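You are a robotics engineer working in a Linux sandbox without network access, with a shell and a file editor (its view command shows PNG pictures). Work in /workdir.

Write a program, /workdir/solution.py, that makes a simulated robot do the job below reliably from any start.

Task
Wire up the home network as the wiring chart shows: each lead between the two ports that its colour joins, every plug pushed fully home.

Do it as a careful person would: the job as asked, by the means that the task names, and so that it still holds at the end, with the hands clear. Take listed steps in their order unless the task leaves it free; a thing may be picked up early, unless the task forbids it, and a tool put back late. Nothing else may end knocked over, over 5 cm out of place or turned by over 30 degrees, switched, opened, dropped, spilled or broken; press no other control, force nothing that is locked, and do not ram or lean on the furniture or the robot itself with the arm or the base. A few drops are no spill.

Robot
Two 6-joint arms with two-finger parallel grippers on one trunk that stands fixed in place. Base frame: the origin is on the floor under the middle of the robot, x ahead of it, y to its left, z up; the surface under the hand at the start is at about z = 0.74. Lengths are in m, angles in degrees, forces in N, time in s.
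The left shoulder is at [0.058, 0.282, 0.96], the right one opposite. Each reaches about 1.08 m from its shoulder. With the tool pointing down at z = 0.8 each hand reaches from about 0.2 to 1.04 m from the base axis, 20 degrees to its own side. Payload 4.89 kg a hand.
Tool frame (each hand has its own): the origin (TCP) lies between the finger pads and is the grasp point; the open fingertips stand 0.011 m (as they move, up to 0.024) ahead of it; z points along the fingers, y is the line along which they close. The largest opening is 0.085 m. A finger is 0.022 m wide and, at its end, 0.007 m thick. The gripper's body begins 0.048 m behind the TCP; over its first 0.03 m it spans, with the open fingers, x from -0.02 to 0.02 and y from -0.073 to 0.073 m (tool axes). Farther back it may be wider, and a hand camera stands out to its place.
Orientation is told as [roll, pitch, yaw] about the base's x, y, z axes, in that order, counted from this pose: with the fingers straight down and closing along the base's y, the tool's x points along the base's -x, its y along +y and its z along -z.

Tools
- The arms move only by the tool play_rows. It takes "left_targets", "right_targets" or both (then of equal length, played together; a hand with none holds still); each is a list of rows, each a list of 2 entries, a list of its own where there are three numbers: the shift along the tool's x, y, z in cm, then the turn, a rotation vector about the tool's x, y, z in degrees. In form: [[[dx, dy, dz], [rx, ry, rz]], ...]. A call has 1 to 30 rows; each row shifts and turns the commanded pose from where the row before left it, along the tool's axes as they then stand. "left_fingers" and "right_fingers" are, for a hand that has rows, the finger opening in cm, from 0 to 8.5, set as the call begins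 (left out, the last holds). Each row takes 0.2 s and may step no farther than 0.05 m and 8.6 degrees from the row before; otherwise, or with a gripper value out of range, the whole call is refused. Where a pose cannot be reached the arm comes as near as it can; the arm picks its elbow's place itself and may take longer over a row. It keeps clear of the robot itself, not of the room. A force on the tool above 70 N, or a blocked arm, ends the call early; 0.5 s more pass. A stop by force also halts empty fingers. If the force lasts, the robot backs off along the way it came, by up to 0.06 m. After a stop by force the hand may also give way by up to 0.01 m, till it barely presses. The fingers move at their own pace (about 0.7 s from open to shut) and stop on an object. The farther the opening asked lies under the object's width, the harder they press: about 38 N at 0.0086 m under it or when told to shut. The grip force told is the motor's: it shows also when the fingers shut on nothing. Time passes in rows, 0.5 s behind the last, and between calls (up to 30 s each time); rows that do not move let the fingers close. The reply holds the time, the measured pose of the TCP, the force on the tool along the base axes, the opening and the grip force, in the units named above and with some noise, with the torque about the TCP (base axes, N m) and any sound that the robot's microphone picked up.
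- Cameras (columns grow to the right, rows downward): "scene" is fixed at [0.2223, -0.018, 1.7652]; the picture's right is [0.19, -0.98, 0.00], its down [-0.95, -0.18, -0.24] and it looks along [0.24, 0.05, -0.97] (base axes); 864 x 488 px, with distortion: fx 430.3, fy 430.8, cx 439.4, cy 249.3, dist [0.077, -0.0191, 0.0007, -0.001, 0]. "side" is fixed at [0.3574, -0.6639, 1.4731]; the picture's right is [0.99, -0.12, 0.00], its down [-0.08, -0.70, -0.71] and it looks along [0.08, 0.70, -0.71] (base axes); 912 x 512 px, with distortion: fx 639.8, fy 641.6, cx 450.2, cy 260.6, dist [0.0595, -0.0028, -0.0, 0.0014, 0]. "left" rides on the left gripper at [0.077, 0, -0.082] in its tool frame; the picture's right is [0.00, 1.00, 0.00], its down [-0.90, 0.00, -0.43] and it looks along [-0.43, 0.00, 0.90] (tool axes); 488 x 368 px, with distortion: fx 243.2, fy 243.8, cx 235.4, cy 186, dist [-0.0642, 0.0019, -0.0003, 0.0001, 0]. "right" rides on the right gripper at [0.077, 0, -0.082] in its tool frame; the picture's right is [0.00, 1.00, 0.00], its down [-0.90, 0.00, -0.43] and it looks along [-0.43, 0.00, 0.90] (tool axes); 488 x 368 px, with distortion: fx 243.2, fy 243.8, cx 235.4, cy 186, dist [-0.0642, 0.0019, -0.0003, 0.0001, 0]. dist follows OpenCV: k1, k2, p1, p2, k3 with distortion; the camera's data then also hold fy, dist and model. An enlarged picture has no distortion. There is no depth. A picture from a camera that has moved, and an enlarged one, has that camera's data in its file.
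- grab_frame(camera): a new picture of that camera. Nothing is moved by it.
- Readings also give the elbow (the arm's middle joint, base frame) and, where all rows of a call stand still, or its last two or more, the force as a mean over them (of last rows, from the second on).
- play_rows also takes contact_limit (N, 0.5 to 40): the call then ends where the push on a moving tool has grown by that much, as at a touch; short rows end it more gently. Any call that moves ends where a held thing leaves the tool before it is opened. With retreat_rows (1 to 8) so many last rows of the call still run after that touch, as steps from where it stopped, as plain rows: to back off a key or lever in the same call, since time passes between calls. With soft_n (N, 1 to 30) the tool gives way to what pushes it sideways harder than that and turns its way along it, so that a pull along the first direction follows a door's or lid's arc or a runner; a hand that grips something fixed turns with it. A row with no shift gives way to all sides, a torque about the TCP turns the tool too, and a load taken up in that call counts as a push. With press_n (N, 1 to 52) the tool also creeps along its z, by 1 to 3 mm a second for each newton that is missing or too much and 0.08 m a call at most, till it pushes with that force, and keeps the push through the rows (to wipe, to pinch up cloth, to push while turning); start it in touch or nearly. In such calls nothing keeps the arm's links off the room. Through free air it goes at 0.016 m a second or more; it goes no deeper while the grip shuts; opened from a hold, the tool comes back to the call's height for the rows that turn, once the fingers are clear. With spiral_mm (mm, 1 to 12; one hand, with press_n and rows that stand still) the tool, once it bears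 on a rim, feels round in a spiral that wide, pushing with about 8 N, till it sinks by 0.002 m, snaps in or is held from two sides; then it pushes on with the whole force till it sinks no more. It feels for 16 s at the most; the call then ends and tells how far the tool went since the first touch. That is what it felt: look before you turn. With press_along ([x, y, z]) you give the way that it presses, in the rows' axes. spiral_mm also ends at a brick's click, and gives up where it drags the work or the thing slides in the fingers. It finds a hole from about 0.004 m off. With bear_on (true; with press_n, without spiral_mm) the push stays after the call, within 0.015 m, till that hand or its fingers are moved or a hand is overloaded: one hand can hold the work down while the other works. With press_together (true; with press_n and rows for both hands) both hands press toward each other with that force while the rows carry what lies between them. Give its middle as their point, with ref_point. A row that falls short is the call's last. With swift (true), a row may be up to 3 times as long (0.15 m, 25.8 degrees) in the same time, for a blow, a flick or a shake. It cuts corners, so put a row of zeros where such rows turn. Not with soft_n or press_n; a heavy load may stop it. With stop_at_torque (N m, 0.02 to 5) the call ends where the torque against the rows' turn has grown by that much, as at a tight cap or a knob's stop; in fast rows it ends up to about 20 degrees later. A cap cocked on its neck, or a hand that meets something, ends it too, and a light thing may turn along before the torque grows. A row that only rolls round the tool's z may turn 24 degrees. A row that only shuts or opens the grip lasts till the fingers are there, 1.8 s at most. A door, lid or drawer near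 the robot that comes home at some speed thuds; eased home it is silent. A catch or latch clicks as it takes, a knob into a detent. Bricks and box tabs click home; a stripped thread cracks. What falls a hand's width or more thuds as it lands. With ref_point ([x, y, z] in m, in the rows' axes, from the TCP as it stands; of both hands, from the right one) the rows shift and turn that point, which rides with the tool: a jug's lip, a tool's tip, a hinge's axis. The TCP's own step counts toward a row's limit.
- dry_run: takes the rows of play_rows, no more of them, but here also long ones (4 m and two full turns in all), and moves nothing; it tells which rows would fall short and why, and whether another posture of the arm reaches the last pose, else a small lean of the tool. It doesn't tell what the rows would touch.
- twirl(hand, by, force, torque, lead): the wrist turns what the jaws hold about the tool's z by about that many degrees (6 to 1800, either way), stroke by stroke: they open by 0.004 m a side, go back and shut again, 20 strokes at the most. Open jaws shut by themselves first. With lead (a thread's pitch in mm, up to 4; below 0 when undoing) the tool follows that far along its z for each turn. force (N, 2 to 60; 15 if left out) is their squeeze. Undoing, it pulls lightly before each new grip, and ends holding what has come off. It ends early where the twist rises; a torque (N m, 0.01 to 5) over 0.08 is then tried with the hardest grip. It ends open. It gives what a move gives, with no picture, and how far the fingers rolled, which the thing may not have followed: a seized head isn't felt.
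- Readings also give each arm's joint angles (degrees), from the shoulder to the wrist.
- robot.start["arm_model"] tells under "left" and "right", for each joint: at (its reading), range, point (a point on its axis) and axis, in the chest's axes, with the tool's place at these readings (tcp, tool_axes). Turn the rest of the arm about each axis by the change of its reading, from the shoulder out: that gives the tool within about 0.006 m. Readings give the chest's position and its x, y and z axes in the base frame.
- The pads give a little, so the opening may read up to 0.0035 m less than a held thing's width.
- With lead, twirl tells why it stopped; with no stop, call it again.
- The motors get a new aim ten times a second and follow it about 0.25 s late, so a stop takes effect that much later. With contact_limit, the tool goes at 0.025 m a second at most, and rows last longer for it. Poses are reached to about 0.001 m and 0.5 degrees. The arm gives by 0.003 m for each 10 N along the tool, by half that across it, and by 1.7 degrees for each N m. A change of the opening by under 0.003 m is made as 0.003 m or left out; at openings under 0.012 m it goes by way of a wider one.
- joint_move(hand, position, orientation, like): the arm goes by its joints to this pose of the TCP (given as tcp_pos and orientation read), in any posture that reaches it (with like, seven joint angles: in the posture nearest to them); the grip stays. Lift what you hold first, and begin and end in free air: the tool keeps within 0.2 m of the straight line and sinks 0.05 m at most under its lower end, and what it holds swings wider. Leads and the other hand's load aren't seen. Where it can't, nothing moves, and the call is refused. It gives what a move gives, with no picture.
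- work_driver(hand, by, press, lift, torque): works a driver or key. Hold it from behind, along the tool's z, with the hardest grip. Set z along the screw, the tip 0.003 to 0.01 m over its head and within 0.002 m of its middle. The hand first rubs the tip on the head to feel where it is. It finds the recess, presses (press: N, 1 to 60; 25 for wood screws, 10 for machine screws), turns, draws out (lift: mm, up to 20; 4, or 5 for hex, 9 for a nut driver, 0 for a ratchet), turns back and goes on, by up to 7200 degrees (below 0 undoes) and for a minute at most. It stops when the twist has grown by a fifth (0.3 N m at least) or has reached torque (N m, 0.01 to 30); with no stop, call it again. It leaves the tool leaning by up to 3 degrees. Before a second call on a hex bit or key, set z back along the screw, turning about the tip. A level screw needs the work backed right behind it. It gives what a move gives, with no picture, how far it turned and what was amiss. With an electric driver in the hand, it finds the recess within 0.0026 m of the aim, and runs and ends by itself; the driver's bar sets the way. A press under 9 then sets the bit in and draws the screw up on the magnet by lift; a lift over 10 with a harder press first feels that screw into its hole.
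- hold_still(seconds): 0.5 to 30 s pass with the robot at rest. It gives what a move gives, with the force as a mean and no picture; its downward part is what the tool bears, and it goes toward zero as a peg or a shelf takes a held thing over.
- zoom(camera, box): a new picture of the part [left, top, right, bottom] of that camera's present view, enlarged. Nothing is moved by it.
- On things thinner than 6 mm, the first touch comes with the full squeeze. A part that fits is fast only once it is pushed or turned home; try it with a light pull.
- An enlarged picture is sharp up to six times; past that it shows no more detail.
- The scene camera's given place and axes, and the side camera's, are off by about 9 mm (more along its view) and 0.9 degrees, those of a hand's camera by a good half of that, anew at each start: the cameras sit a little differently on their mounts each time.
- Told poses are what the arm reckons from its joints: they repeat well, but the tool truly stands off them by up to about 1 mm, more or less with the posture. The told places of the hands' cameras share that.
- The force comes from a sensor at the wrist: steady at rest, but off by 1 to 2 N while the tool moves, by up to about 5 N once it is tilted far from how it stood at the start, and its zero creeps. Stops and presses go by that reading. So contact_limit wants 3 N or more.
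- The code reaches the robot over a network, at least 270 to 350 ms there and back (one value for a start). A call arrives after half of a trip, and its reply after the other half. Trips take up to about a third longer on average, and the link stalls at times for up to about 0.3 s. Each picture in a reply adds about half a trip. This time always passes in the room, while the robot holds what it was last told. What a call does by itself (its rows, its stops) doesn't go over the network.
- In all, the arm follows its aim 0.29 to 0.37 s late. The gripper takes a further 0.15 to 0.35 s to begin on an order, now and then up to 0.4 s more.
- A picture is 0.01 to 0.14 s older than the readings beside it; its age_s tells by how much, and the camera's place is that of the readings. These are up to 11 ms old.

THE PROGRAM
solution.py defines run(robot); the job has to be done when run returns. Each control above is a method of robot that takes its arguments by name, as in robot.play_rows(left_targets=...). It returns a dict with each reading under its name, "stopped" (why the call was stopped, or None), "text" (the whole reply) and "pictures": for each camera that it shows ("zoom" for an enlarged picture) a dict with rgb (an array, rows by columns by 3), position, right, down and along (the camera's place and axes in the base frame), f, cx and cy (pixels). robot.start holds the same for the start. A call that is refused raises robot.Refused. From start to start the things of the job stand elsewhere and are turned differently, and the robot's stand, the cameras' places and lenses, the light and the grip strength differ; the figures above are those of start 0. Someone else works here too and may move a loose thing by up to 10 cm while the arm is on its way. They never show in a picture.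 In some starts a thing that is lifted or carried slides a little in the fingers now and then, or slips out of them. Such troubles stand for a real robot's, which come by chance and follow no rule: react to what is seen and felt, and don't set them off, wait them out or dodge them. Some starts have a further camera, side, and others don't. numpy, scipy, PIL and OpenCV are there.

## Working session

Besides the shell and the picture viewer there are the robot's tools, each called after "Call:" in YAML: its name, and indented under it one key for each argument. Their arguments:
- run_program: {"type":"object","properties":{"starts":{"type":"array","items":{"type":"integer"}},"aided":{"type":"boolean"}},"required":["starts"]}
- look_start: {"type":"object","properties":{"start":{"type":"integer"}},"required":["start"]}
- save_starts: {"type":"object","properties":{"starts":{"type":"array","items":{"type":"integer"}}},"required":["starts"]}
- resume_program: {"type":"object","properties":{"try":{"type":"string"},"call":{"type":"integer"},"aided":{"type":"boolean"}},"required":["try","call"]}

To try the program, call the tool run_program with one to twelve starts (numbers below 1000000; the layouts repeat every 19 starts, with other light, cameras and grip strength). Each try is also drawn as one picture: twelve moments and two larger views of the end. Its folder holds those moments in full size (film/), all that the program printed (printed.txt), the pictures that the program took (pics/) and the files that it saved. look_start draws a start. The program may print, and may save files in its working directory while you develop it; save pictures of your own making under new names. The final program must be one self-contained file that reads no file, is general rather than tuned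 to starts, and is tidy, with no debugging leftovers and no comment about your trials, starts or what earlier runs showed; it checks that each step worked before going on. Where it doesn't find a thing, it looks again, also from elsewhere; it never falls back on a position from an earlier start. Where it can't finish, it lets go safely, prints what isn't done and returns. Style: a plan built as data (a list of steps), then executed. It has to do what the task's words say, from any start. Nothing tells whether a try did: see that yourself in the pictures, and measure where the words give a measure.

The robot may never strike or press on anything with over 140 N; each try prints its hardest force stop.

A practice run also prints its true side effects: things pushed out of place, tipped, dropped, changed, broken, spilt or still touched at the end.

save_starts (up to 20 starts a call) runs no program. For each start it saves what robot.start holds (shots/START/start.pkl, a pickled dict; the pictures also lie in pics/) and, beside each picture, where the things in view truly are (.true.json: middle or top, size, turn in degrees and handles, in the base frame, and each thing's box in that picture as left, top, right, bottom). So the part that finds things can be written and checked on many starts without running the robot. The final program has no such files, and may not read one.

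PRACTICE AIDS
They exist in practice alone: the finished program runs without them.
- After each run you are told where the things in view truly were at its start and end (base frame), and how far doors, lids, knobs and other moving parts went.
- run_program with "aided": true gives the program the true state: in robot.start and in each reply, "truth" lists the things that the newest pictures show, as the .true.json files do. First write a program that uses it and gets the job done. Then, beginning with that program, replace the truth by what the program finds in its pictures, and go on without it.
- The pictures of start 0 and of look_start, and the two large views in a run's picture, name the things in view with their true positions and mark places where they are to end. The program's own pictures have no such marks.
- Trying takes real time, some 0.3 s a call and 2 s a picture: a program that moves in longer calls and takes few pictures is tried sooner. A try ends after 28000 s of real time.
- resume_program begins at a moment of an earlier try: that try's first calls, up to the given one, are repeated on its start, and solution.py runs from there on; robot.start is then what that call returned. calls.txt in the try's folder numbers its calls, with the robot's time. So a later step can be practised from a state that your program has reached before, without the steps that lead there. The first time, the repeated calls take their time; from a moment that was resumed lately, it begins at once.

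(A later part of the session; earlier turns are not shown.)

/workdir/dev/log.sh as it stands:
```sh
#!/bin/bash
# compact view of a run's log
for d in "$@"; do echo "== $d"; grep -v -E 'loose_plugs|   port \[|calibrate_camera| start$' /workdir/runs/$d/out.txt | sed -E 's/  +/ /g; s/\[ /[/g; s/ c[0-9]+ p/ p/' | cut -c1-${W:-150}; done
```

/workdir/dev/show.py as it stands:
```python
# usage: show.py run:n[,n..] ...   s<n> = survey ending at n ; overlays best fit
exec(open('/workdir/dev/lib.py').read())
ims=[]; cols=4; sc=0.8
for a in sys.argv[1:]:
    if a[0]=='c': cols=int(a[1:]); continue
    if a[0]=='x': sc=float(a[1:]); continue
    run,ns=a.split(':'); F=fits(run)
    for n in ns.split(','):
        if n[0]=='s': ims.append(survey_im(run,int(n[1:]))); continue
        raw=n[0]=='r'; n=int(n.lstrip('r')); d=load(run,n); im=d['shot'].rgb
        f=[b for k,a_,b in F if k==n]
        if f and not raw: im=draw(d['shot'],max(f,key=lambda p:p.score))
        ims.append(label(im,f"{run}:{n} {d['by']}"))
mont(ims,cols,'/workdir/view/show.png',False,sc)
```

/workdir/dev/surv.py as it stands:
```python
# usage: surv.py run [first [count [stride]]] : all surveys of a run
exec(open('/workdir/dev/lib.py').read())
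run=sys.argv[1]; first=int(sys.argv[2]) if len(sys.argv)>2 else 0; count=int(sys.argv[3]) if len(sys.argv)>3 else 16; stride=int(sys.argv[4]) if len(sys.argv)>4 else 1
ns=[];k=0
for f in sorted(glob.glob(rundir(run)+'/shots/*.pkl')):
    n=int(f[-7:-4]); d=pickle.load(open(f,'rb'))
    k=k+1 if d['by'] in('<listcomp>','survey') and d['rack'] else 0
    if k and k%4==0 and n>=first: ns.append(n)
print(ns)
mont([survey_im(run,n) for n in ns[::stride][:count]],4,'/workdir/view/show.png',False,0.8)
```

View /workdir/view/show.png

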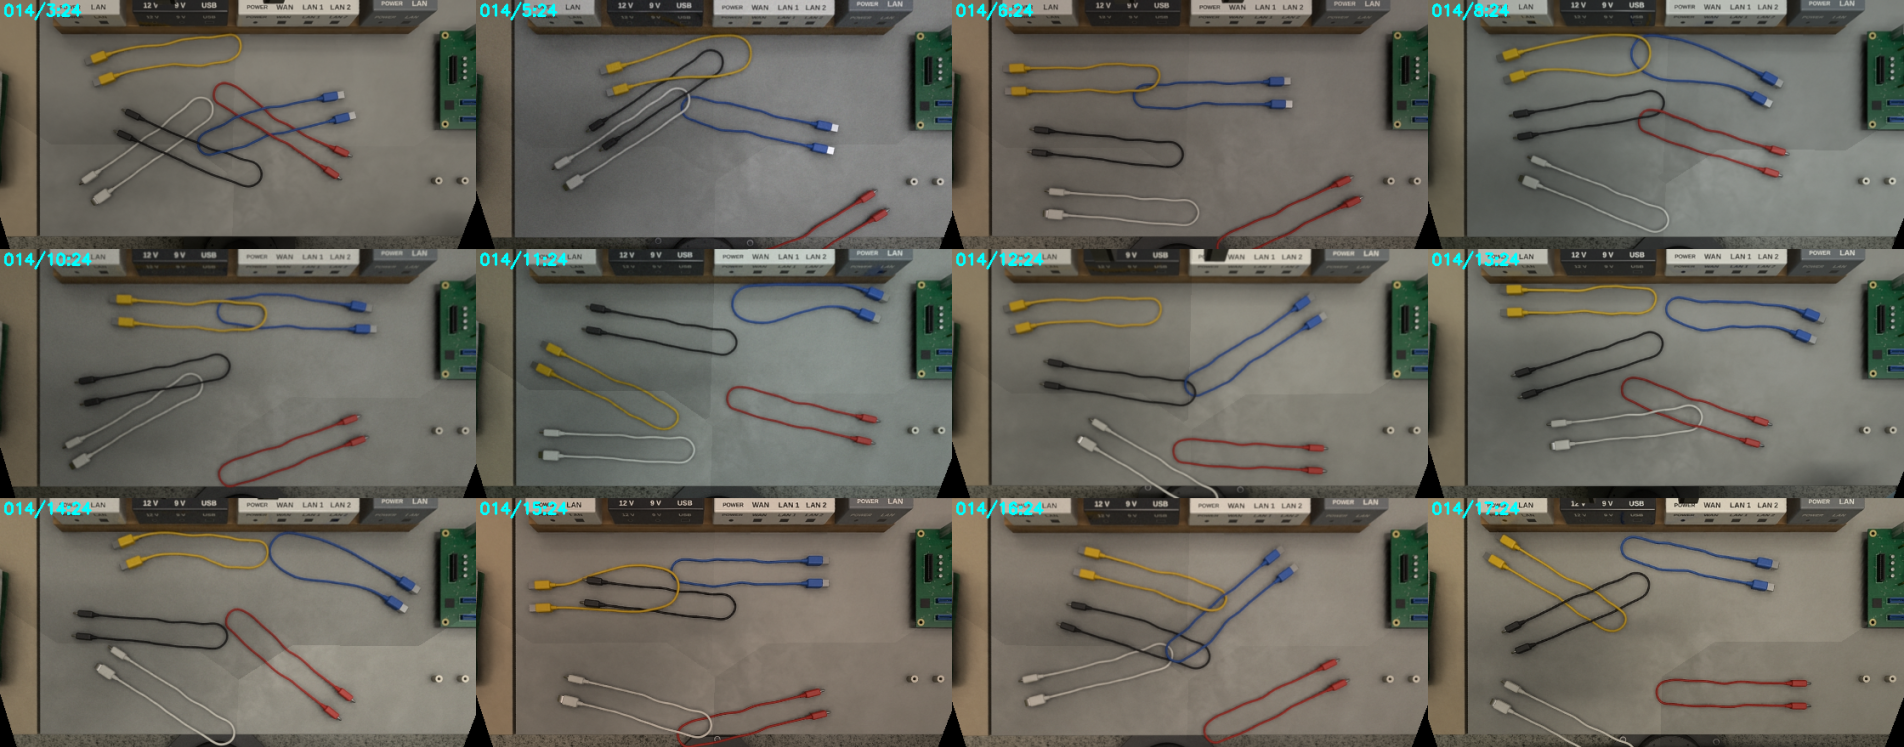

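```bash
cd /workdir; for s in 8 12 13; do python dev/surv.py 014/$s 0 8 1 >/dev/null; cp view/show.png view/s$s.png; done; python - <<'E'
import cv2,numpy as np
ims=[cv2.imread(f'/workdir/view/s{s}.png') for s in (8,12,13)]
w=max(i.shape[1] for i in ims)
cv2.imwrite('/workdir/view/show.png',np.vstack([np.pad(i,((0,0),(0,w-i.shape[1]),(0,0))) for i in ims]))
E
for s in 8 12 13; do python dev/brief.py 014_start$s | head -16 | cut -c1-140; done
```

```text
== 014_start8
blue red yellow white black
[147 c75 p32] STOP stopped in row 2 (left hand): it sank and bears again, or is held from two sides; the commanded pose is now the measured 
[147 c75 p32] feel_for_port left -> False [636.7 42.1 805.5] [-0.6 0. -0.1] left joints allow a turn about the tool's z of: [190.0, -150.0] 
[503 c224 p75] PRINT connect yellow, drive LAN: there is no way to draw the plug by its cable
[538 c234 p81] PRINT connect yellow, drive LAN: there is no way to draw the plug by its cable
[570 c244 p87] PRINT connect yellow, drive LAN: there is no way to draw the plug by its cable
[605 c254 p93] PRINT connect yellow, drive LAN: there is no way to draw the plug by its cable
[639 c264 p99] PRINT connect yellow, drive LAN: there is no way to draw the plug by its cable
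[672 c274 p105] PRINT connect yellow, drive LAN: there is no way to draw the plug by its cable
[706 c284 p111] PRINT connect yellow, drive LAN: there is no way to draw the plug by its cable
[740 c294 p117] PRINT connect yellow, drive LAN: there is no way to draw the plug by its cable
[1106 c452 p168] PRINT connect yellow, drive LAN: there is no way to draw the plug by its cable
[1134 c462 p174] examine left -> <yellow lan [637.7 360.3 746.7] [88.3 -0. 93.7] s0.54> err [-1.4 1. -0.3] yaw -21.3 tilt 90
[1134 c462 p174] PRINT connect yellow, drive LAN: there is no way to draw the plug by its cable
[1163 c472 p180] PRINT connect yellow, drive LAN: there is no way to draw the plug by its cable
== 014_start12
blue yellow black white red
[198 c99 p39] drag_out left 0.0720 -> None
[384 c175 p63] PRINT connect yellow, drive LAN: there is no way to draw the plug by its cable
[406 c185 p69] PRINT connect yellow, drive LAN: there is no way to draw the plug by its cable
[429 c195 p75] PRINT connect yellow, drive LAN: there is no way to draw the plug by its cable
[452 c205 p81] PRINT connect yellow, drive LAN: there is no way to draw the plug by its cable
[475 c215 p87] PRINT connect yellow, drive LAN: there is no way to draw the plug by its cable
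[498 c225 p93] PRINT connect yellow, drive LAN: there is no way to draw the plug by its cable
[521 c235 p99] PRINT connect yellow, drive LAN: there is no way to draw the plug by its cable
[543 c245 p105] PRINT connect yellow, drive LAN: there is no way to draw the plug by its cable
[753 c332 p131] port None
[930 c403 p149] port None
[1013 c436 p158] port None
[1113 c488 p175] cable width 0.0 z 29.3
[1113 c488 p175] PRINT connect yellow, drive LAN: the fingers shut on nothing
== 014_start13
blue yellow white black red
[209 c99 p39] drag_out left 0.0720 -> None
[340 c148 p54] drag_out left 0.0720 -> None
[360 c158 p60] PRINT connect yellow, router LAN 1: there is no way to draw the plug by its cable
[384 c168 p66] PRINT connect yellow, router LAN 1: there is no way to draw the plug by its cable
[407 c178 p72] PRINT connect yellow, router LAN 1: there is no way to draw the plug by its cable
[431 c188 p78] PRINT connect yellow, router LAN 1: there is no way to draw the plug by its cable
[454 c198 p84] PRINT connect yellow, router LAN 1: there is no way to draw the plug by its cable
[478 c208 p90] PRINT connect yellow, router LAN 1: there is no way to draw the plug by its cable
[501 c218 p96] PRINT connect yellow, router LAN 1: there is no way to draw the plug by its cable
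[525 c228 p102] PRINT connect yellow, router LAN 1: there is no way to draw the plug by its cable
[556 c240 p108] PRINT connect yellow, drive LAN: there is no way to draw the plug by its cable
[580 c250 p114] PRINT connect yellow, drive LAN: there is no way to draw the plug by its cable
[604 c260 p120] PRINT connect yellow, drive LAN: there is no way to draw the plug by its cable
[628 c270 p126] PRINT connect yellow, drive LAN: there is no way to draw the plug by its cable
```

View /workdir/view/show.png

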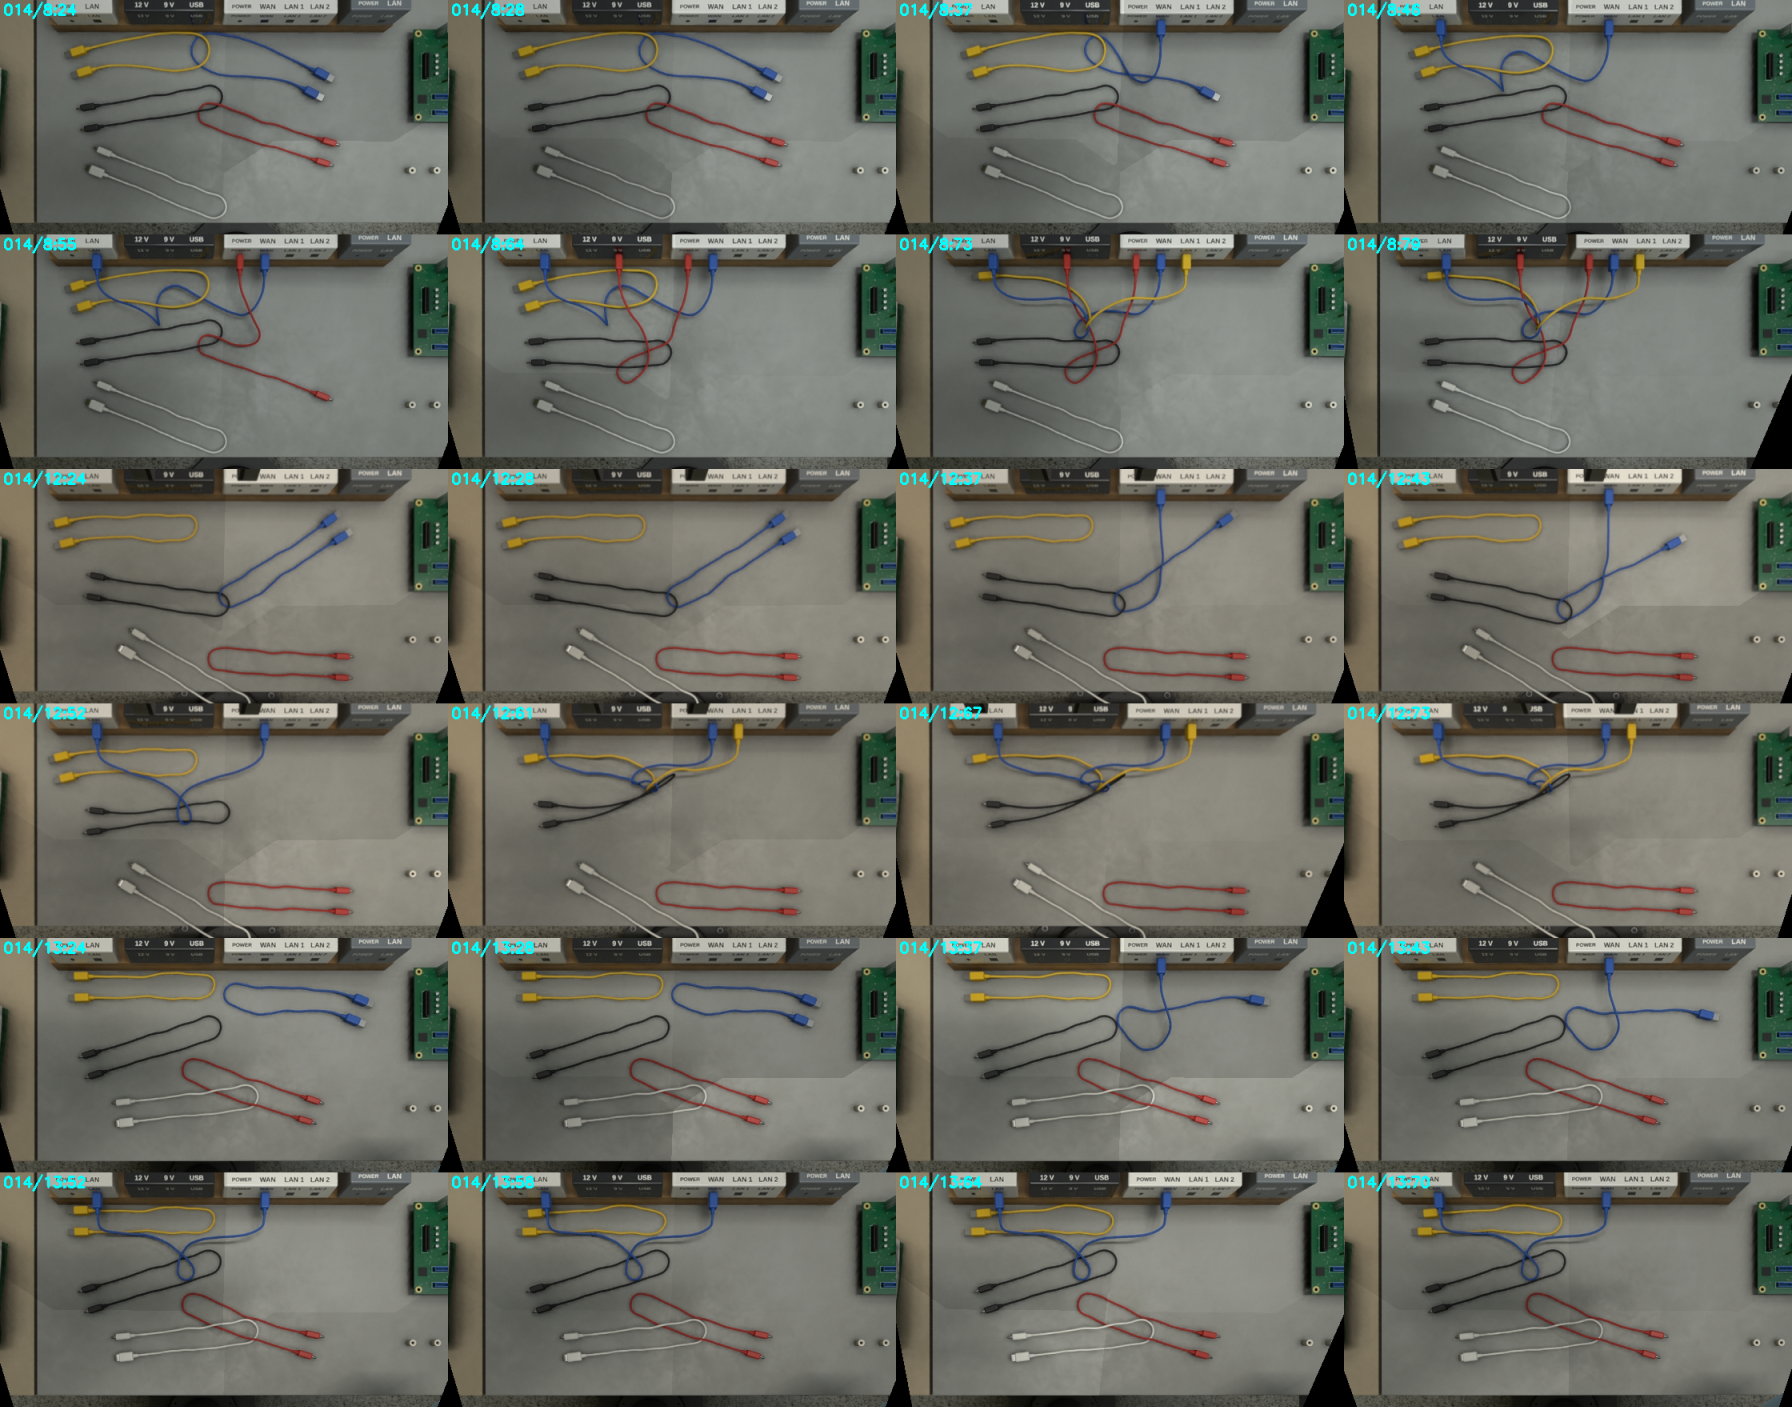

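```bash
cd /workdir; for s in 6 10 11 14; do python dev/brief.py 014_start$s | cut -c1-150; done; for s in 10 14 11; do python dev/surv.py 014/$s 0 8 1 >/dev/null; cp view/show.png view/s$s.png; done; python - <<'E'
import cv2,numpy as np
ims=[cv2.imread(f'/workdir/view/s{s}.png') for s in (10,14,11)]
w=max(i.shape[1] for i in ims)
cv2.imwrite('/workdir/view/show.png',np.vstack([np.pad(i,((0,0),(0,w-i.shape[1]),(0,0))) for i in ims]))
E
```

```text
== 014_start6
blue yellow black red white
[360 c165 p58] cable width 0.0027 z 27.0
[376 c169 p58] tug left yellow <hold [593. 142.] away -108 len 0.128> [0.476 0.027 0.782] [0. 0. 61.729] -> None
[440 c192 p65] put_down right 55.0000 -> None
[460 c202 p71] examine right -> <yellow lan [477.3 193.9 745.7] [-14.3 -0. 57.2] s0.61> err [0.2 -0.7 -4.3] yaw 0.2 tilt 90
[460 c202 p71] crowded
[476 c209 p72] cable width 0.0032 z 24.9
[490 c213 p72] tug right yellow <hold [451. 128.] away -88 len 0.073> [0.496 0.036 0.781] [0. 0. 96.799] -> None
[510 c223 p78] crowded
[530 c229 p79] cable width 0.004 z 24.6
[546 c233 p79] tug right yellow <hold [499. -63.] away -138 len 0.198> [0.523 -0.238 0.781] [0. 0. 94.463] -> None
[599 c252 p87] port None
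[650 c278 p94] crowded
[670 c285 p95] cable width 0.0025 z 27.2
[682 c289 p95] tug left black <hold [478. 137.] away -81 len 0.053> [0.498 0.047 0.782] [0. 0. -78.019] -> None
[788 c334 p110] PRINT connect black, battery 12 V: the fingers came down on something
[1298 c535 p165] PRINT All five leads are wired as the chart shows.
[1298 c535 p165] END real 1522
pushes 10 max 33 inhand 
== 014_start10
yellow blue black red white
[216 c101 p39] drag_out right 0.0720 -> None
[426 c187 p63] drag_out left 0.0720 -> None
[446 c197 p69] crowded
[460 c203 p70] cable width 0.0027 z 24.6
[475 c207 p70] tug left blue <hold [596. -130.] away 66 len 0.043> [0.524 -0.019 0.782] [0. 0. -69.909] -> None
[500 c219 p76] crowded
[516 c226 p77] cable width 0.0032 z 25.1
[533 c232 p77] tug left blue <hold [533. -70.] away 79 len 0.048> [0.477 0.057 0.782] [0. 0. -75.269] -> None
[592 c253 p84] put_down left 55.0000 -> None
[668 c279 p92] STOP stopped in row 2 (left hand): it sank and bears again, or is held from two sides; the commanded pose is now the measured one
[668 c279 p92] feel_for_port left -> False [639.5 284. 805.1] [-1.4 0. -0.7] left joints allow a turn about the tool's z of: [170.0, -170.0] | the lef
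[702 c297 p99] examine left -> <black barrel [487.6 338.1 745.8] [0.6 -0. 105.6] s0.54> err [1.6 0.1 -0.2] yaw 0.6 tilt 90
[1239 c518 p157] PRINT All five leads are wired as the chart shows.
[1239 c518 p157] END real 1491
pushes 11 max 36 inhand 
== 014_start11
black blue yellow red white
[190 c98 p39] drag_out left 0.0720 -> None
[308 c149 p54] drag_out right 0.0720 -> None
[348 c165 p60] drag_out right 0.0720 -> None
[368 c175 p66] PRINT connect blue, router WAN: there is no way to draw the plug by its cable
[412 c191 p72] drag_out right 0.0720 -> None
[454 c207 p78] drag_out right 0.0720 -> None
[474 c217 p84] PRINT connect blue, router WAN: there is no way to draw the plug by its cable
[520 c233 p90] drag_out right 0.0720 -> None
[564 c249 p96] drag_out right 0.0720 -> None
[687 c300 p111] drag_out left 0.0720 -> None
[790 c343 p126] crowded
[805 c350 p127] cable width 0.0032 z 24.5
[817 c354 p127] tug left yellow <hold [508. 275.] away -116 len 0.073> [0.46 0.206 0.782] [0. 0. 59.293] -> None
[837 c364 p133] crowded
[853 c371 p134] cable width 0.0032 z 24.4
[864 c375 p134] tug left yellow <hold [505. 260.] away -109 len 0.063> [0.489 0.198 0.782] [0. 0. 72.748] -> None
[981 c425 p149] crowded
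[995 c431 p150] cable width 0.0032 z 26.4
[1008 c435 p150] tug right yellow <hold [506. 263.] away -99 len 0.058> [0.488 0.171 0.782] [0. 0. 80.411] -> None
[1053 c453 p157] PRINT connect yellow, drive LAN: the lead is caught
[1088 c468 p163] crowded
[1103 c475 p164] cable width 0.0027 z 25.3
[1116 c479 p164] tug right yellow <hold [470. 218.] away -102 len 0.048> [0.403 0.129 0.782] [0. 0. 60.526] -> None
[1592 c672 p219] PRINT All five leads are wired as the chart shows.
[1592 c672 p219] END real 1753
pushes 10 max 37 inhand 
== 014_start14
yellow blue white black red
[124 c66 p30] drag_out left 0.0720 -> None
[246 c117 p45] drag_out right 0.0761 -> None
[391 c175 p62] STOP stopped in row 2 (right hand): it sank and bears again, or is held from two sides; the commanded pose is now the measured one
[391 c175 p62] feel_for_port right -> False [637.4 -108.1 803.5] [-0.3 0.5 0.4] right joints allow a turn about the tool's z of: [150.0, -190.0] | the
[1044 c452 p136] PRINT All five leads are wired as the chart shows.
[1044 c452 p136] END real 1203
pushes 11 max 37 inhand 
```

View /workdir/view/show.png

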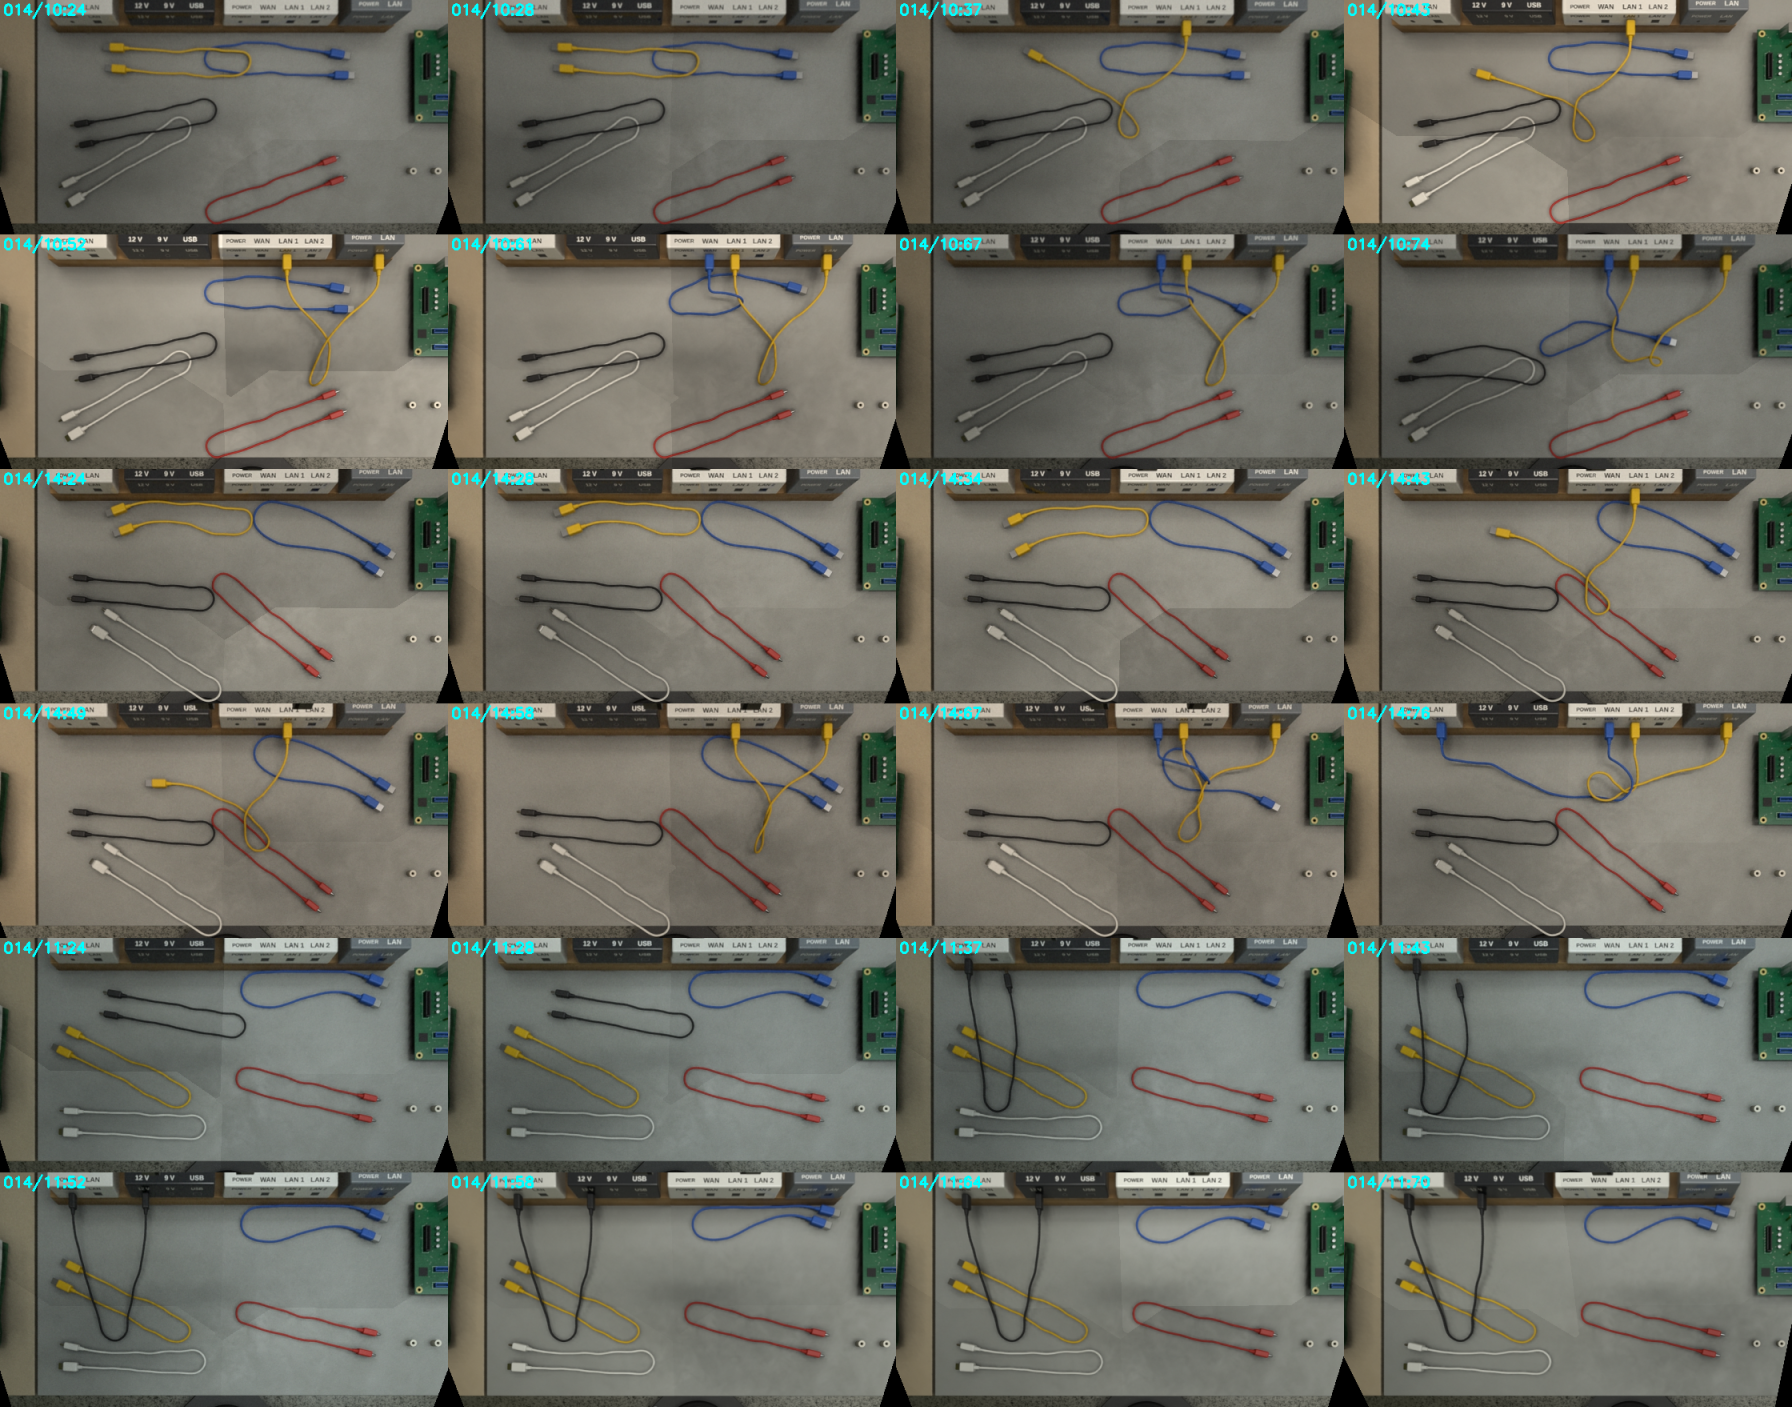

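```bash
cd /workdir; W=170 dev/log.sh 014_start11 | sed -n 20,62p; W=200 dev/log.sh 014_start17 | grep -B6 -A8 'force' | grep -v gap:force | head -40; python dev/show.py 014/11:54,60,66,72,78,84,90,96 014/17:s37,38,39,s43 c4 x0.8
```

```text
[308 p54] drag_out right 0.0720 -> None 
[328 p60] examine right -> <blue lan [647.1 -226.3 746.4] [2.8 0. -104.8] s0.93> err [0.6 1. 0.4] yaw 0.2 tilt 90
[340 p60] stop at [640. -226.6 777.6] [-0.1 -0.1 1. ] w 0.0
[348 p60] drag_out right 0.0720 -> None 
[368 p66] examine right -> <blue lan [646.4 -226.2 746.4] [3.6 -0. -105.4] s0.94> err [-0. 1.1 0.4] yaw 0.6 tilt 90
[368 p66] PRINT connect blue, router WAN: there is no way to draw the plug by its cable
[391 p72] examine right -> <blue lan [646.6 -226.3 746.4] [2.9 0. -105.7] s0.87> err [0.1 1. 0.4] yaw 0.3 tilt 90
[404 p72] stop at [639.1 -225.4 777.4] [-0.2 -1.3 1.1] w 0.0
[412 p72] drag_out right 0.0720 -> None 
[432 p78] examine right -> <blue lan [644.3 -212.9 746.4] [3.9 0. -107.4] s0.60> err [0.7 0.5 0.4] yaw 0.6 tilt 90
[446 p78] stop at [640.4 -212.7 777.4] [-0.6 -0.4 0.2] w 0.0
[454 p78] drag_out right 0.0720 -> None 
[474 p84] examine right -> <blue lan [641.8 -201.6 746.4] [1.4 0. -110.2] s0.94> err [0.2 0.7 0.4] yaw -0.2 tilt 90
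[474 p84] PRINT connect blue, router WAN: there is no way to draw the plug by its cable
[497 p90] examine right -> <blue lan [641.6 -201.7 746.4] [2. -0. -110.2] s0.95> err [-0.1 0.7 0.4] yaw -0.2 tilt 90
[510 p90] stop at [638.8 -201.7 777.5] [-0.1 -0.4 1. ] w 0.0
[520 p90] drag_out right 0.0720 -> None 
[541 p96] examine right -> <blue lan [619.3 -200.1 746.4] [0.1 0. -116.1] s0.90> err [0.6 1.3 0.4] yaw -0.1 tilt 90
[554 p96] stop at [623.8 -199.8 777.5] [-0.5 -1.2 0.4] w 0.0
[564 p96] drag_out right 0.0720 -> None 
[584 p102] examine right -> <blue lan [585.1 -178.1 746.4] [2.7 -0. -118.3] s0.90> err [0.3 0.4 0.4] yaw 0.7 tilt 90
[597 p103] pick right -> <grip [13.58 0. -19.22] p-0.1 roll0> w 0.0149 z 25.7 s1.00 err [0.7 -0.1 0.3] yaw 0.5 tilt 90
[614 p104] measure_grip right -> (<grip [14.09 1.63 -19.41] p0.1 roll0> ) s0.78 moved [0.5 1.6 -0.2] [-0. 0.2 -0.7] err [-0.4 1.3 -0.6] yaw -0.5 tilt 90
[630 p104] push dy,dz [-0.4 -0.8] [-0.5 -0. ] gap:force 12.7:1 9.8:3 6.2:5 4.4:14 1.9:16 -0.9:20 -0.9:31 -0.9:-2
[636 p104] insert right router WAN -> True 
[638 p105] plug_in_port right blue router WAN -> <blue lan [644.4 -6.6 785.9] [-0. -0.1 -0.4] s0.93> gap -0.8
[666 p111] examine left -> <blue lan [605.1 -162.2 746.3] [2.6 0. -88.5] s0.88> err [0.2 -1. 0.3] yaw -0.5 tilt 90
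[678 p111] stop at [604. -162.1 776.6] [-0.5 0.9 0.9] w 0.0
[687 p111] drag_out left 0.0720 -> None 
[706 p117] examine left -> <blue lan [574.1 -161.2 746.3] [4.5 -0. -93.6] s0.75> err [-0. -0.9 0.3] yaw 0.4 tilt 90
[719 p118] pick left -> <grip [14.67 0. -20.08] p0.1 roll0> w 0.0152 z 26.4 s0.96 err [-0.1 -1.1 0.2] yaw 0.1 tilt 90
[746 p119] measure_grip left -> (<grip [13.83 -0.95 -20.2 ] p0.2 roll0> ) s0.64 moved [-0.8 -0.9 -0.1] [-0. 0.1 0.5] err [0.4 -0.4 -0.3] yaw 0.2 tilt 90
[763 p119] push dy,dz [-0.1 -0. ] [-0. 0.2] gap:force 13.2:0 9.9:2 6.3:4 4.9:11 1.5:14 -0.5:19 -0.5:31 -0.6:1
[769 p119] insert left modem LAN -> True 
[771 p120] plug_in_port left blue modem LAN -> <blue lan [644.7 281.7 785.8] [0. -0. 0.3] s0.82> gap -0.6
[790 p126] examine left -> <yellow lan [540.2 340.9 746.3] [-2.6 -0. 63.7] s0.96> err [0. -1.5 0.3] yaw -0.3 tilt 90
[790 p126] crowded
[802 p127] stop at [507.6 276.5 764.3] [-0.9 0. 0.4] w 0.0128
[805 p127] cable width 0.0032 z 24.5
[817 p127] tug left yellow <hold [508. 275.] away -116 len 0.073> [0.46 0.206 0.782] [0. 0. 59.293] -> None 
[837 p133] examine left -> <yellow lan [526.2 319.3 746.3] [-1.4 -0. 71.3] s0.89> err [-0.3 -1.1 0.3] yaw 0.3 tilt 90
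[837 p133] crowded
[850 p134] stop at [505.8 259.1 764.1] [-0.7 0.8 0.4] w 0.0132
== 014_start17
[88 p24] wiring_plan -> ((connect blue router WAN) (connect blue modem LAN) (connect yellow router LAN 1) (connect yellow drive LAN) (connect black modem POWER) (connect black battery 12 V) (connect r
[106 p30] examine left -> <blue lan [514.3 -104. 746.4] [4.3 -0. -100.9] s0.96> err [1. 1.3 0.4] yaw 0.1 tilt 90
[119 p31] pick left -> <grip [13.88 -0. -19.3 ] p-0.2 roll0> w 0.0147 z 25.8 s0.94 err [1. 1.3 0.3] yaw -0.0 tilt 90
[133 p32] measure_grip left -> (<grip [14.9 0.83 -19.31] p-0.0 roll0> ) s0.69 moved [1. 0.8 -0. ] [-0. 0.2 -0.5] err [-0.6 0.9 0.2] yaw 0.3 tilt 90
[156 p32] insert left router WAN -> True 
[157 p33] plug_in_port left blue router WAN -> <blue lan [595.1 -6.5 785.9] [-0. -0.1 -0.3] s0.96> gap -0.2
[177 p39] examine left -> <blue lan [553.3 -111.3 746.4] [4.4 -0. -97.4] s0.72> err [1. 0.9 0.4] yaw 0.6 tilt 90
[190 p39] stop at [556. -111.7 777.1] [-0.2 0.4 0.5] w 0.0
[194 p39] STOP stopped in row 10 (left hand): the force on the tool passed its limit at 70 N (the readings are from after the stop); the commanded pose is now the me
[194 p39] stop at [519.5 -111.4 777.2] [-0.4 0.3 0.3] w 0.0
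[199 p39] drag_out left 0.0720 -> None 
[219 p45] examine left -> <blue lan [527.6 -110.9 746.4] [4.4 -0. -94.7] s0.89> err [1.5 1.4 0.4] yaw 0.3 tilt 90
[231 p46] pick left -> <grip [13.72 0. -19.93] p0.2 roll0> w 0.0147 z 26.3 s0.90 err [1.6 1.7 0.3] yaw 0.3 tilt 90
[256 p47] measure_grip left -> (<grip [14.9 0.88 -20.03] p0.7 roll0> ) s0.70 moved [1.2 0.9 -0.1] [-0. 0.4 -0.3] err [0.3 0.5 0.2] yaw -0.5 tilt 90
[279 p47] insert left modem LAN -> True 
[281 p48] plug_in_port left blue modem LAN -> <blue lan [595.6 284.6 785.9] [0. -0.1 -0.2] s0.91> gap -0.7
[301 p54] examine left -> <yellow lan [588.9 337.9 746.4] [-3.6 -0. 58.9] s0.97> err [0.8 0.4 0.4] yaw -0.1 tilt 90
[313 p54] stop at [590.7 337.3 777. ] [0. 0.3 0. ] w 0.0
[324 p54] drag_out left 0.0720 -> None 
[343 p60] examine left -> <yellow lan [535.7 367.5 746.4] [-2.2 -0. 70.4] s0.95> err [0.3 1.1 0.4] yaw 0.4 tilt 90
[343 p60] crowded
[356 p61] stop at [507.9 284.4 764.5] [-0.1 0.3 0.2] w 0.0128
[359 p61] cable width 0.0032 z 24.7
[372 p61] tug left yellow <hold [507. 284.] away -110 len 0.088> [0.431 0.243 0.782] [0. 0. 49.905] -> None 
[391 p67] examine left -> <yellow lan [493. 312.8 746.4] [-1. -0. 46.8] s0.97> err [0.2 1.1 0.4] yaw -0.2 tilt 90
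[404 p68] pick left -> <grip [14.56 0. -18.52] p-1.1 roll0> w 0.0147 z 25.5 s0.80 err [-0.1 0.7 0.6] yaw -0.0 tilt 90
[429 p69] measure_grip left -> (<grip [13.54 1.43 -18.8 ] p-0.5 roll0> ) s0.70 moved [-1. 1.4 -0.2] [-0.1 0.6 -0.1] err [-1.2 1.3 0.2] yaw 0.0 tilt 89
[452 p69] insert left router LAN 1 -> True 
[454 p70] plug_in_port left yellow router LAN 1 -> <yellow lan [595.2 -50.5 785.9] [-0. -0. -0.1] s0.87> gap -0.2
[474 p76] examine left -> <yellow lan [542.5 277.9 746.4] [-4.1 -0. 85.9] s0.65> err [0.6 -0.3 0.4] yaw -0.1 tilt 90
[488 p77] cable width 0.0032 z 24.7
[502 p77] tug left yellow <hold [536. 200.] away -102 len 0.078> [0.447 0.125 0.782] [0. 0. 58.026] -> None 
[522 p83] examine left -> <yellow lan [491.9 197. 746.4] [-1.3 0. 78.5] s0.85> err [0.3 0.7 0.4] yaw 0.5 tilt 90
[522 p83] crowded
[542 p84] cable width 0.0032 z 25.0
[556 p84] tug left yellow <hold [455. 70.] away -108 len 0.133> [0.401 -0.044 0.782] [0. 0. -110.642] -> None 
[577 p90] examine left -> <yellow lan [466.2 75.1 746.4] [-0.7 -0. 78.1] s1.00> err [0.6 0.9 0.4] yaw 0.1 tilt 90
[587 p90] stop at [464.8 73.5 767.3] [0.2 -0.3 1.7] w 0.0253
[595 p91] pick left -> <grip [14.08 0. -20.76] p-0.6 roll0> w 0.0154 z 28.8 s0.91 err [0.3 -0.1 0.6] yaw -0.7 tilt 90
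```

View /workdir/view/show.png

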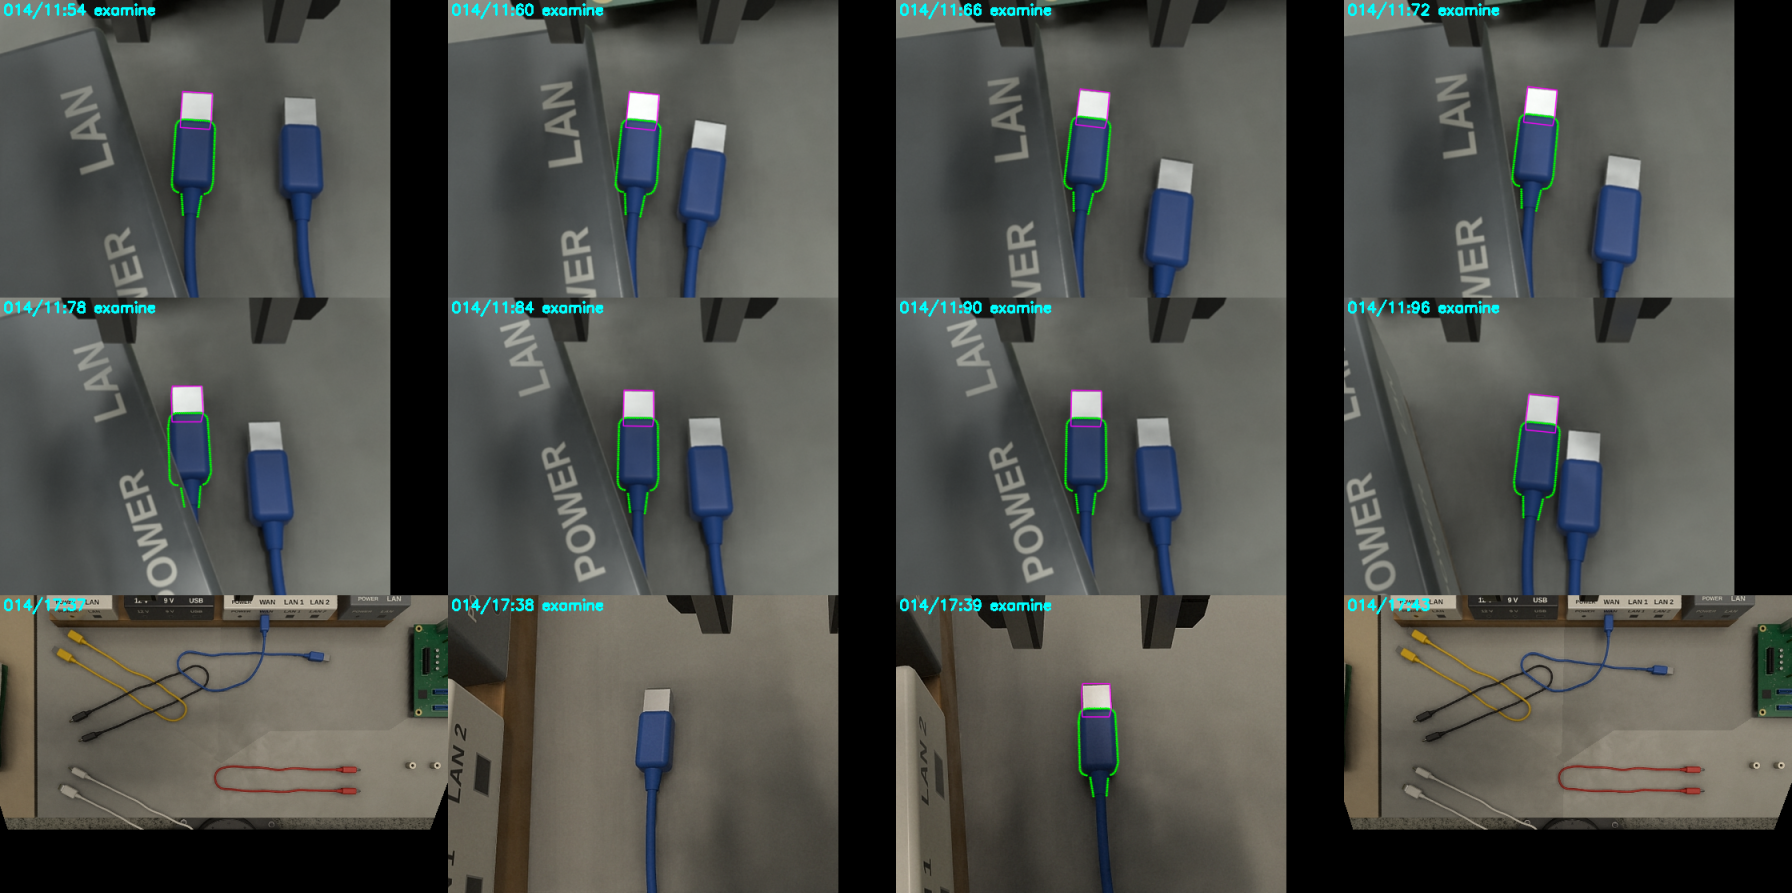

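```bash
cd /workdir; ls runs/014_start17; cat runs/014_start17/printed.txt | tail -5; sed -n 88,102p runs/014_start17/calls.txt | cut -c1-250; grep -h 'drag_out' runs/01[24]*/out.txt | wc -l; W=170 dev/log.sh 014_start16 | grep -E 'measure_grip|port None|calib' | head -20; grep calibrate runs/014_start16/out.txt
```

```text
calls.txt
film
film.png
fits.pkl
out.txt
pics
printed.txt
shots
solution.py
connect white, battery USB: the fingers came down on something
connect white, battery USB: the camera did not get the place in view
connect white, battery USB: the fingers came down on something
connect white, battery USB: the fingers came down on something
All five leads are wired as the chart shows.
88 169.2 s zoom
89 169.7 s zoom
90 174.8 s play_rows
91 175.1 s zoom
92 176.9 s play_rows
93 177.3 s zoom
94 182.6 s play_rows
95 187.0 s play_rows
96 189.9 s play_rows
97 191.1 s play_rows
98 194.2 s play_rows
99 198.6 s play_rows
100 206.6 s play_rows
101 209.6 s play_rows
102 210.0 s zoom
100
[128 p32] measure_grip left -> (None ) s0.13 moved [-2. -1.2 1.6] [0. -1.3 0.6] err [-1.8 -1.9 0.3] yaw 0.3 tilt 90
[207 p43] measure_grip left -> (None ) s0.12 moved [-2.2 -0.2 2.7] [-0. -7.2 0. ] err [-2.2 -0.9 0.3] yaw -0.2 tilt 90
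[332 p61] measure_grip left -> (None ) s0.12 moved [-1.2 -0. 0.4] [-0. -1.3 0. ] err [-1.6 -0.6 -0.7] yaw -0.2 tilt 90
[413 p72] measure_grip left -> (None ) s0.12 moved [-3. -0.2 2.9] [-0. -7.9 0. ] err [-2.8 -0.7 1.1] yaw -0.1 tilt 91
[542 p90] measure_grip left -> (None ) s0.12 moved [-3.1 -0.1 2.6] [-0. -6.4 0. ] err [-3.3 -0.7 0.3] yaw -0.3 tilt 90
[628 p101] measure_grip left -> (None ) s0.12 moved [-2.1 -0.5 2. ] [-0. -5. 0.2] err [-2.7 -1.5 -0.1] yaw 0.3 tilt 90
[763 p119] measure_grip left -> (<grip [13.61 -2.31 -21.7 ] p-0.6 roll0> ) s0.39 moved [-0.4 -2.3 0.2] [0.1 -0. 1. ] err [-1.4 -3.3 -0.8] yaw 1.6 tilt 91
[882 p134] measure_grip left -> (<grip [12.3 -2.27 -19.81] p1.2 roll0> ) s0.41 moved [-1.2 -2.3 0. ] [0.1 0.3 1. ] err [-1. -3.6 -0.5] yaw 0.9 tilt 90
[882 p134] port None
[1191 p174] measure_grip right -> (<grip [15.1 0.26 -19.72] p-0.1 roll0> ) s0.67 moved [-1.1 0.3 -0. ] [0. -0.2 0.1] err [-0.1 0.4 -1.7] yaw -0.2 tilt 92
[1374 p195] measure_grip right -> (<grip [13.72 0.69 -18.7 ] p0.6 roll0> ) s0.79 moved [-0.1 0.7 -0.3] [-0. 0.8 0. ] err [-0.1 0.1 -1.7] yaw -0.6 tilt 85
[1450 p204] measure_grip left -> (None ) s0.22 moved [0.4 -1.1 0.1] [0.1 -3.7 0.2] err [-0.1 -2. -1.6] yaw 0.3 tilt 90
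[1622 p228] measure_grip left -> (None ) s0.26 moved [0.9 -1.1 -0.2] [0.1 -2.5 0.4] err [0.4 -1.9 -1.3] yaw 0.2 tilt 90
[1834 p253] measure_grip left -> (None ) s0.16 moved [-1.7 -0.6 -0.9] [0. 1.2 -0.1] err [-3.6 -2.1 2.7] yaw 0.1 tilt 90
[1993 p271] measure_grip left -> (None ) s0.18 moved [1. -0.9 -1.5] [0. 4. 0.] err [0.5 -1.6 -1.9] yaw -100.3 tilt 89
[2099 p282] measure_grip left -> (<grip [13.08 -0.39 -25.83] p23.9 roll0> ) s0.35 moved [-0.5 -0.4 -0.1] [0. 0.1 0.2] err [1.7 -1.4 -0.9] yaw -12.3 tilt 90
[2099 p282] port None
[2226 p298] measure_grip left -> (None ) s0.16 moved [1.1 -0.5 -2.7] [0. 8.2 -0. ] err [2.3 -1.5 -0.6] yaw -179.6 tilt 92
[   44 c25 p11] calibrate_camera  right -> None [ 0.6573 -0.0401  0.7397] -0.04 [1.0824 1.0142 0.9034]
[   82 c46 p20] calibrate_camera  left -> None [ 0.6568 -0.0433  0.7396] -0.14 [1.082  1.0082 0.9098]
```

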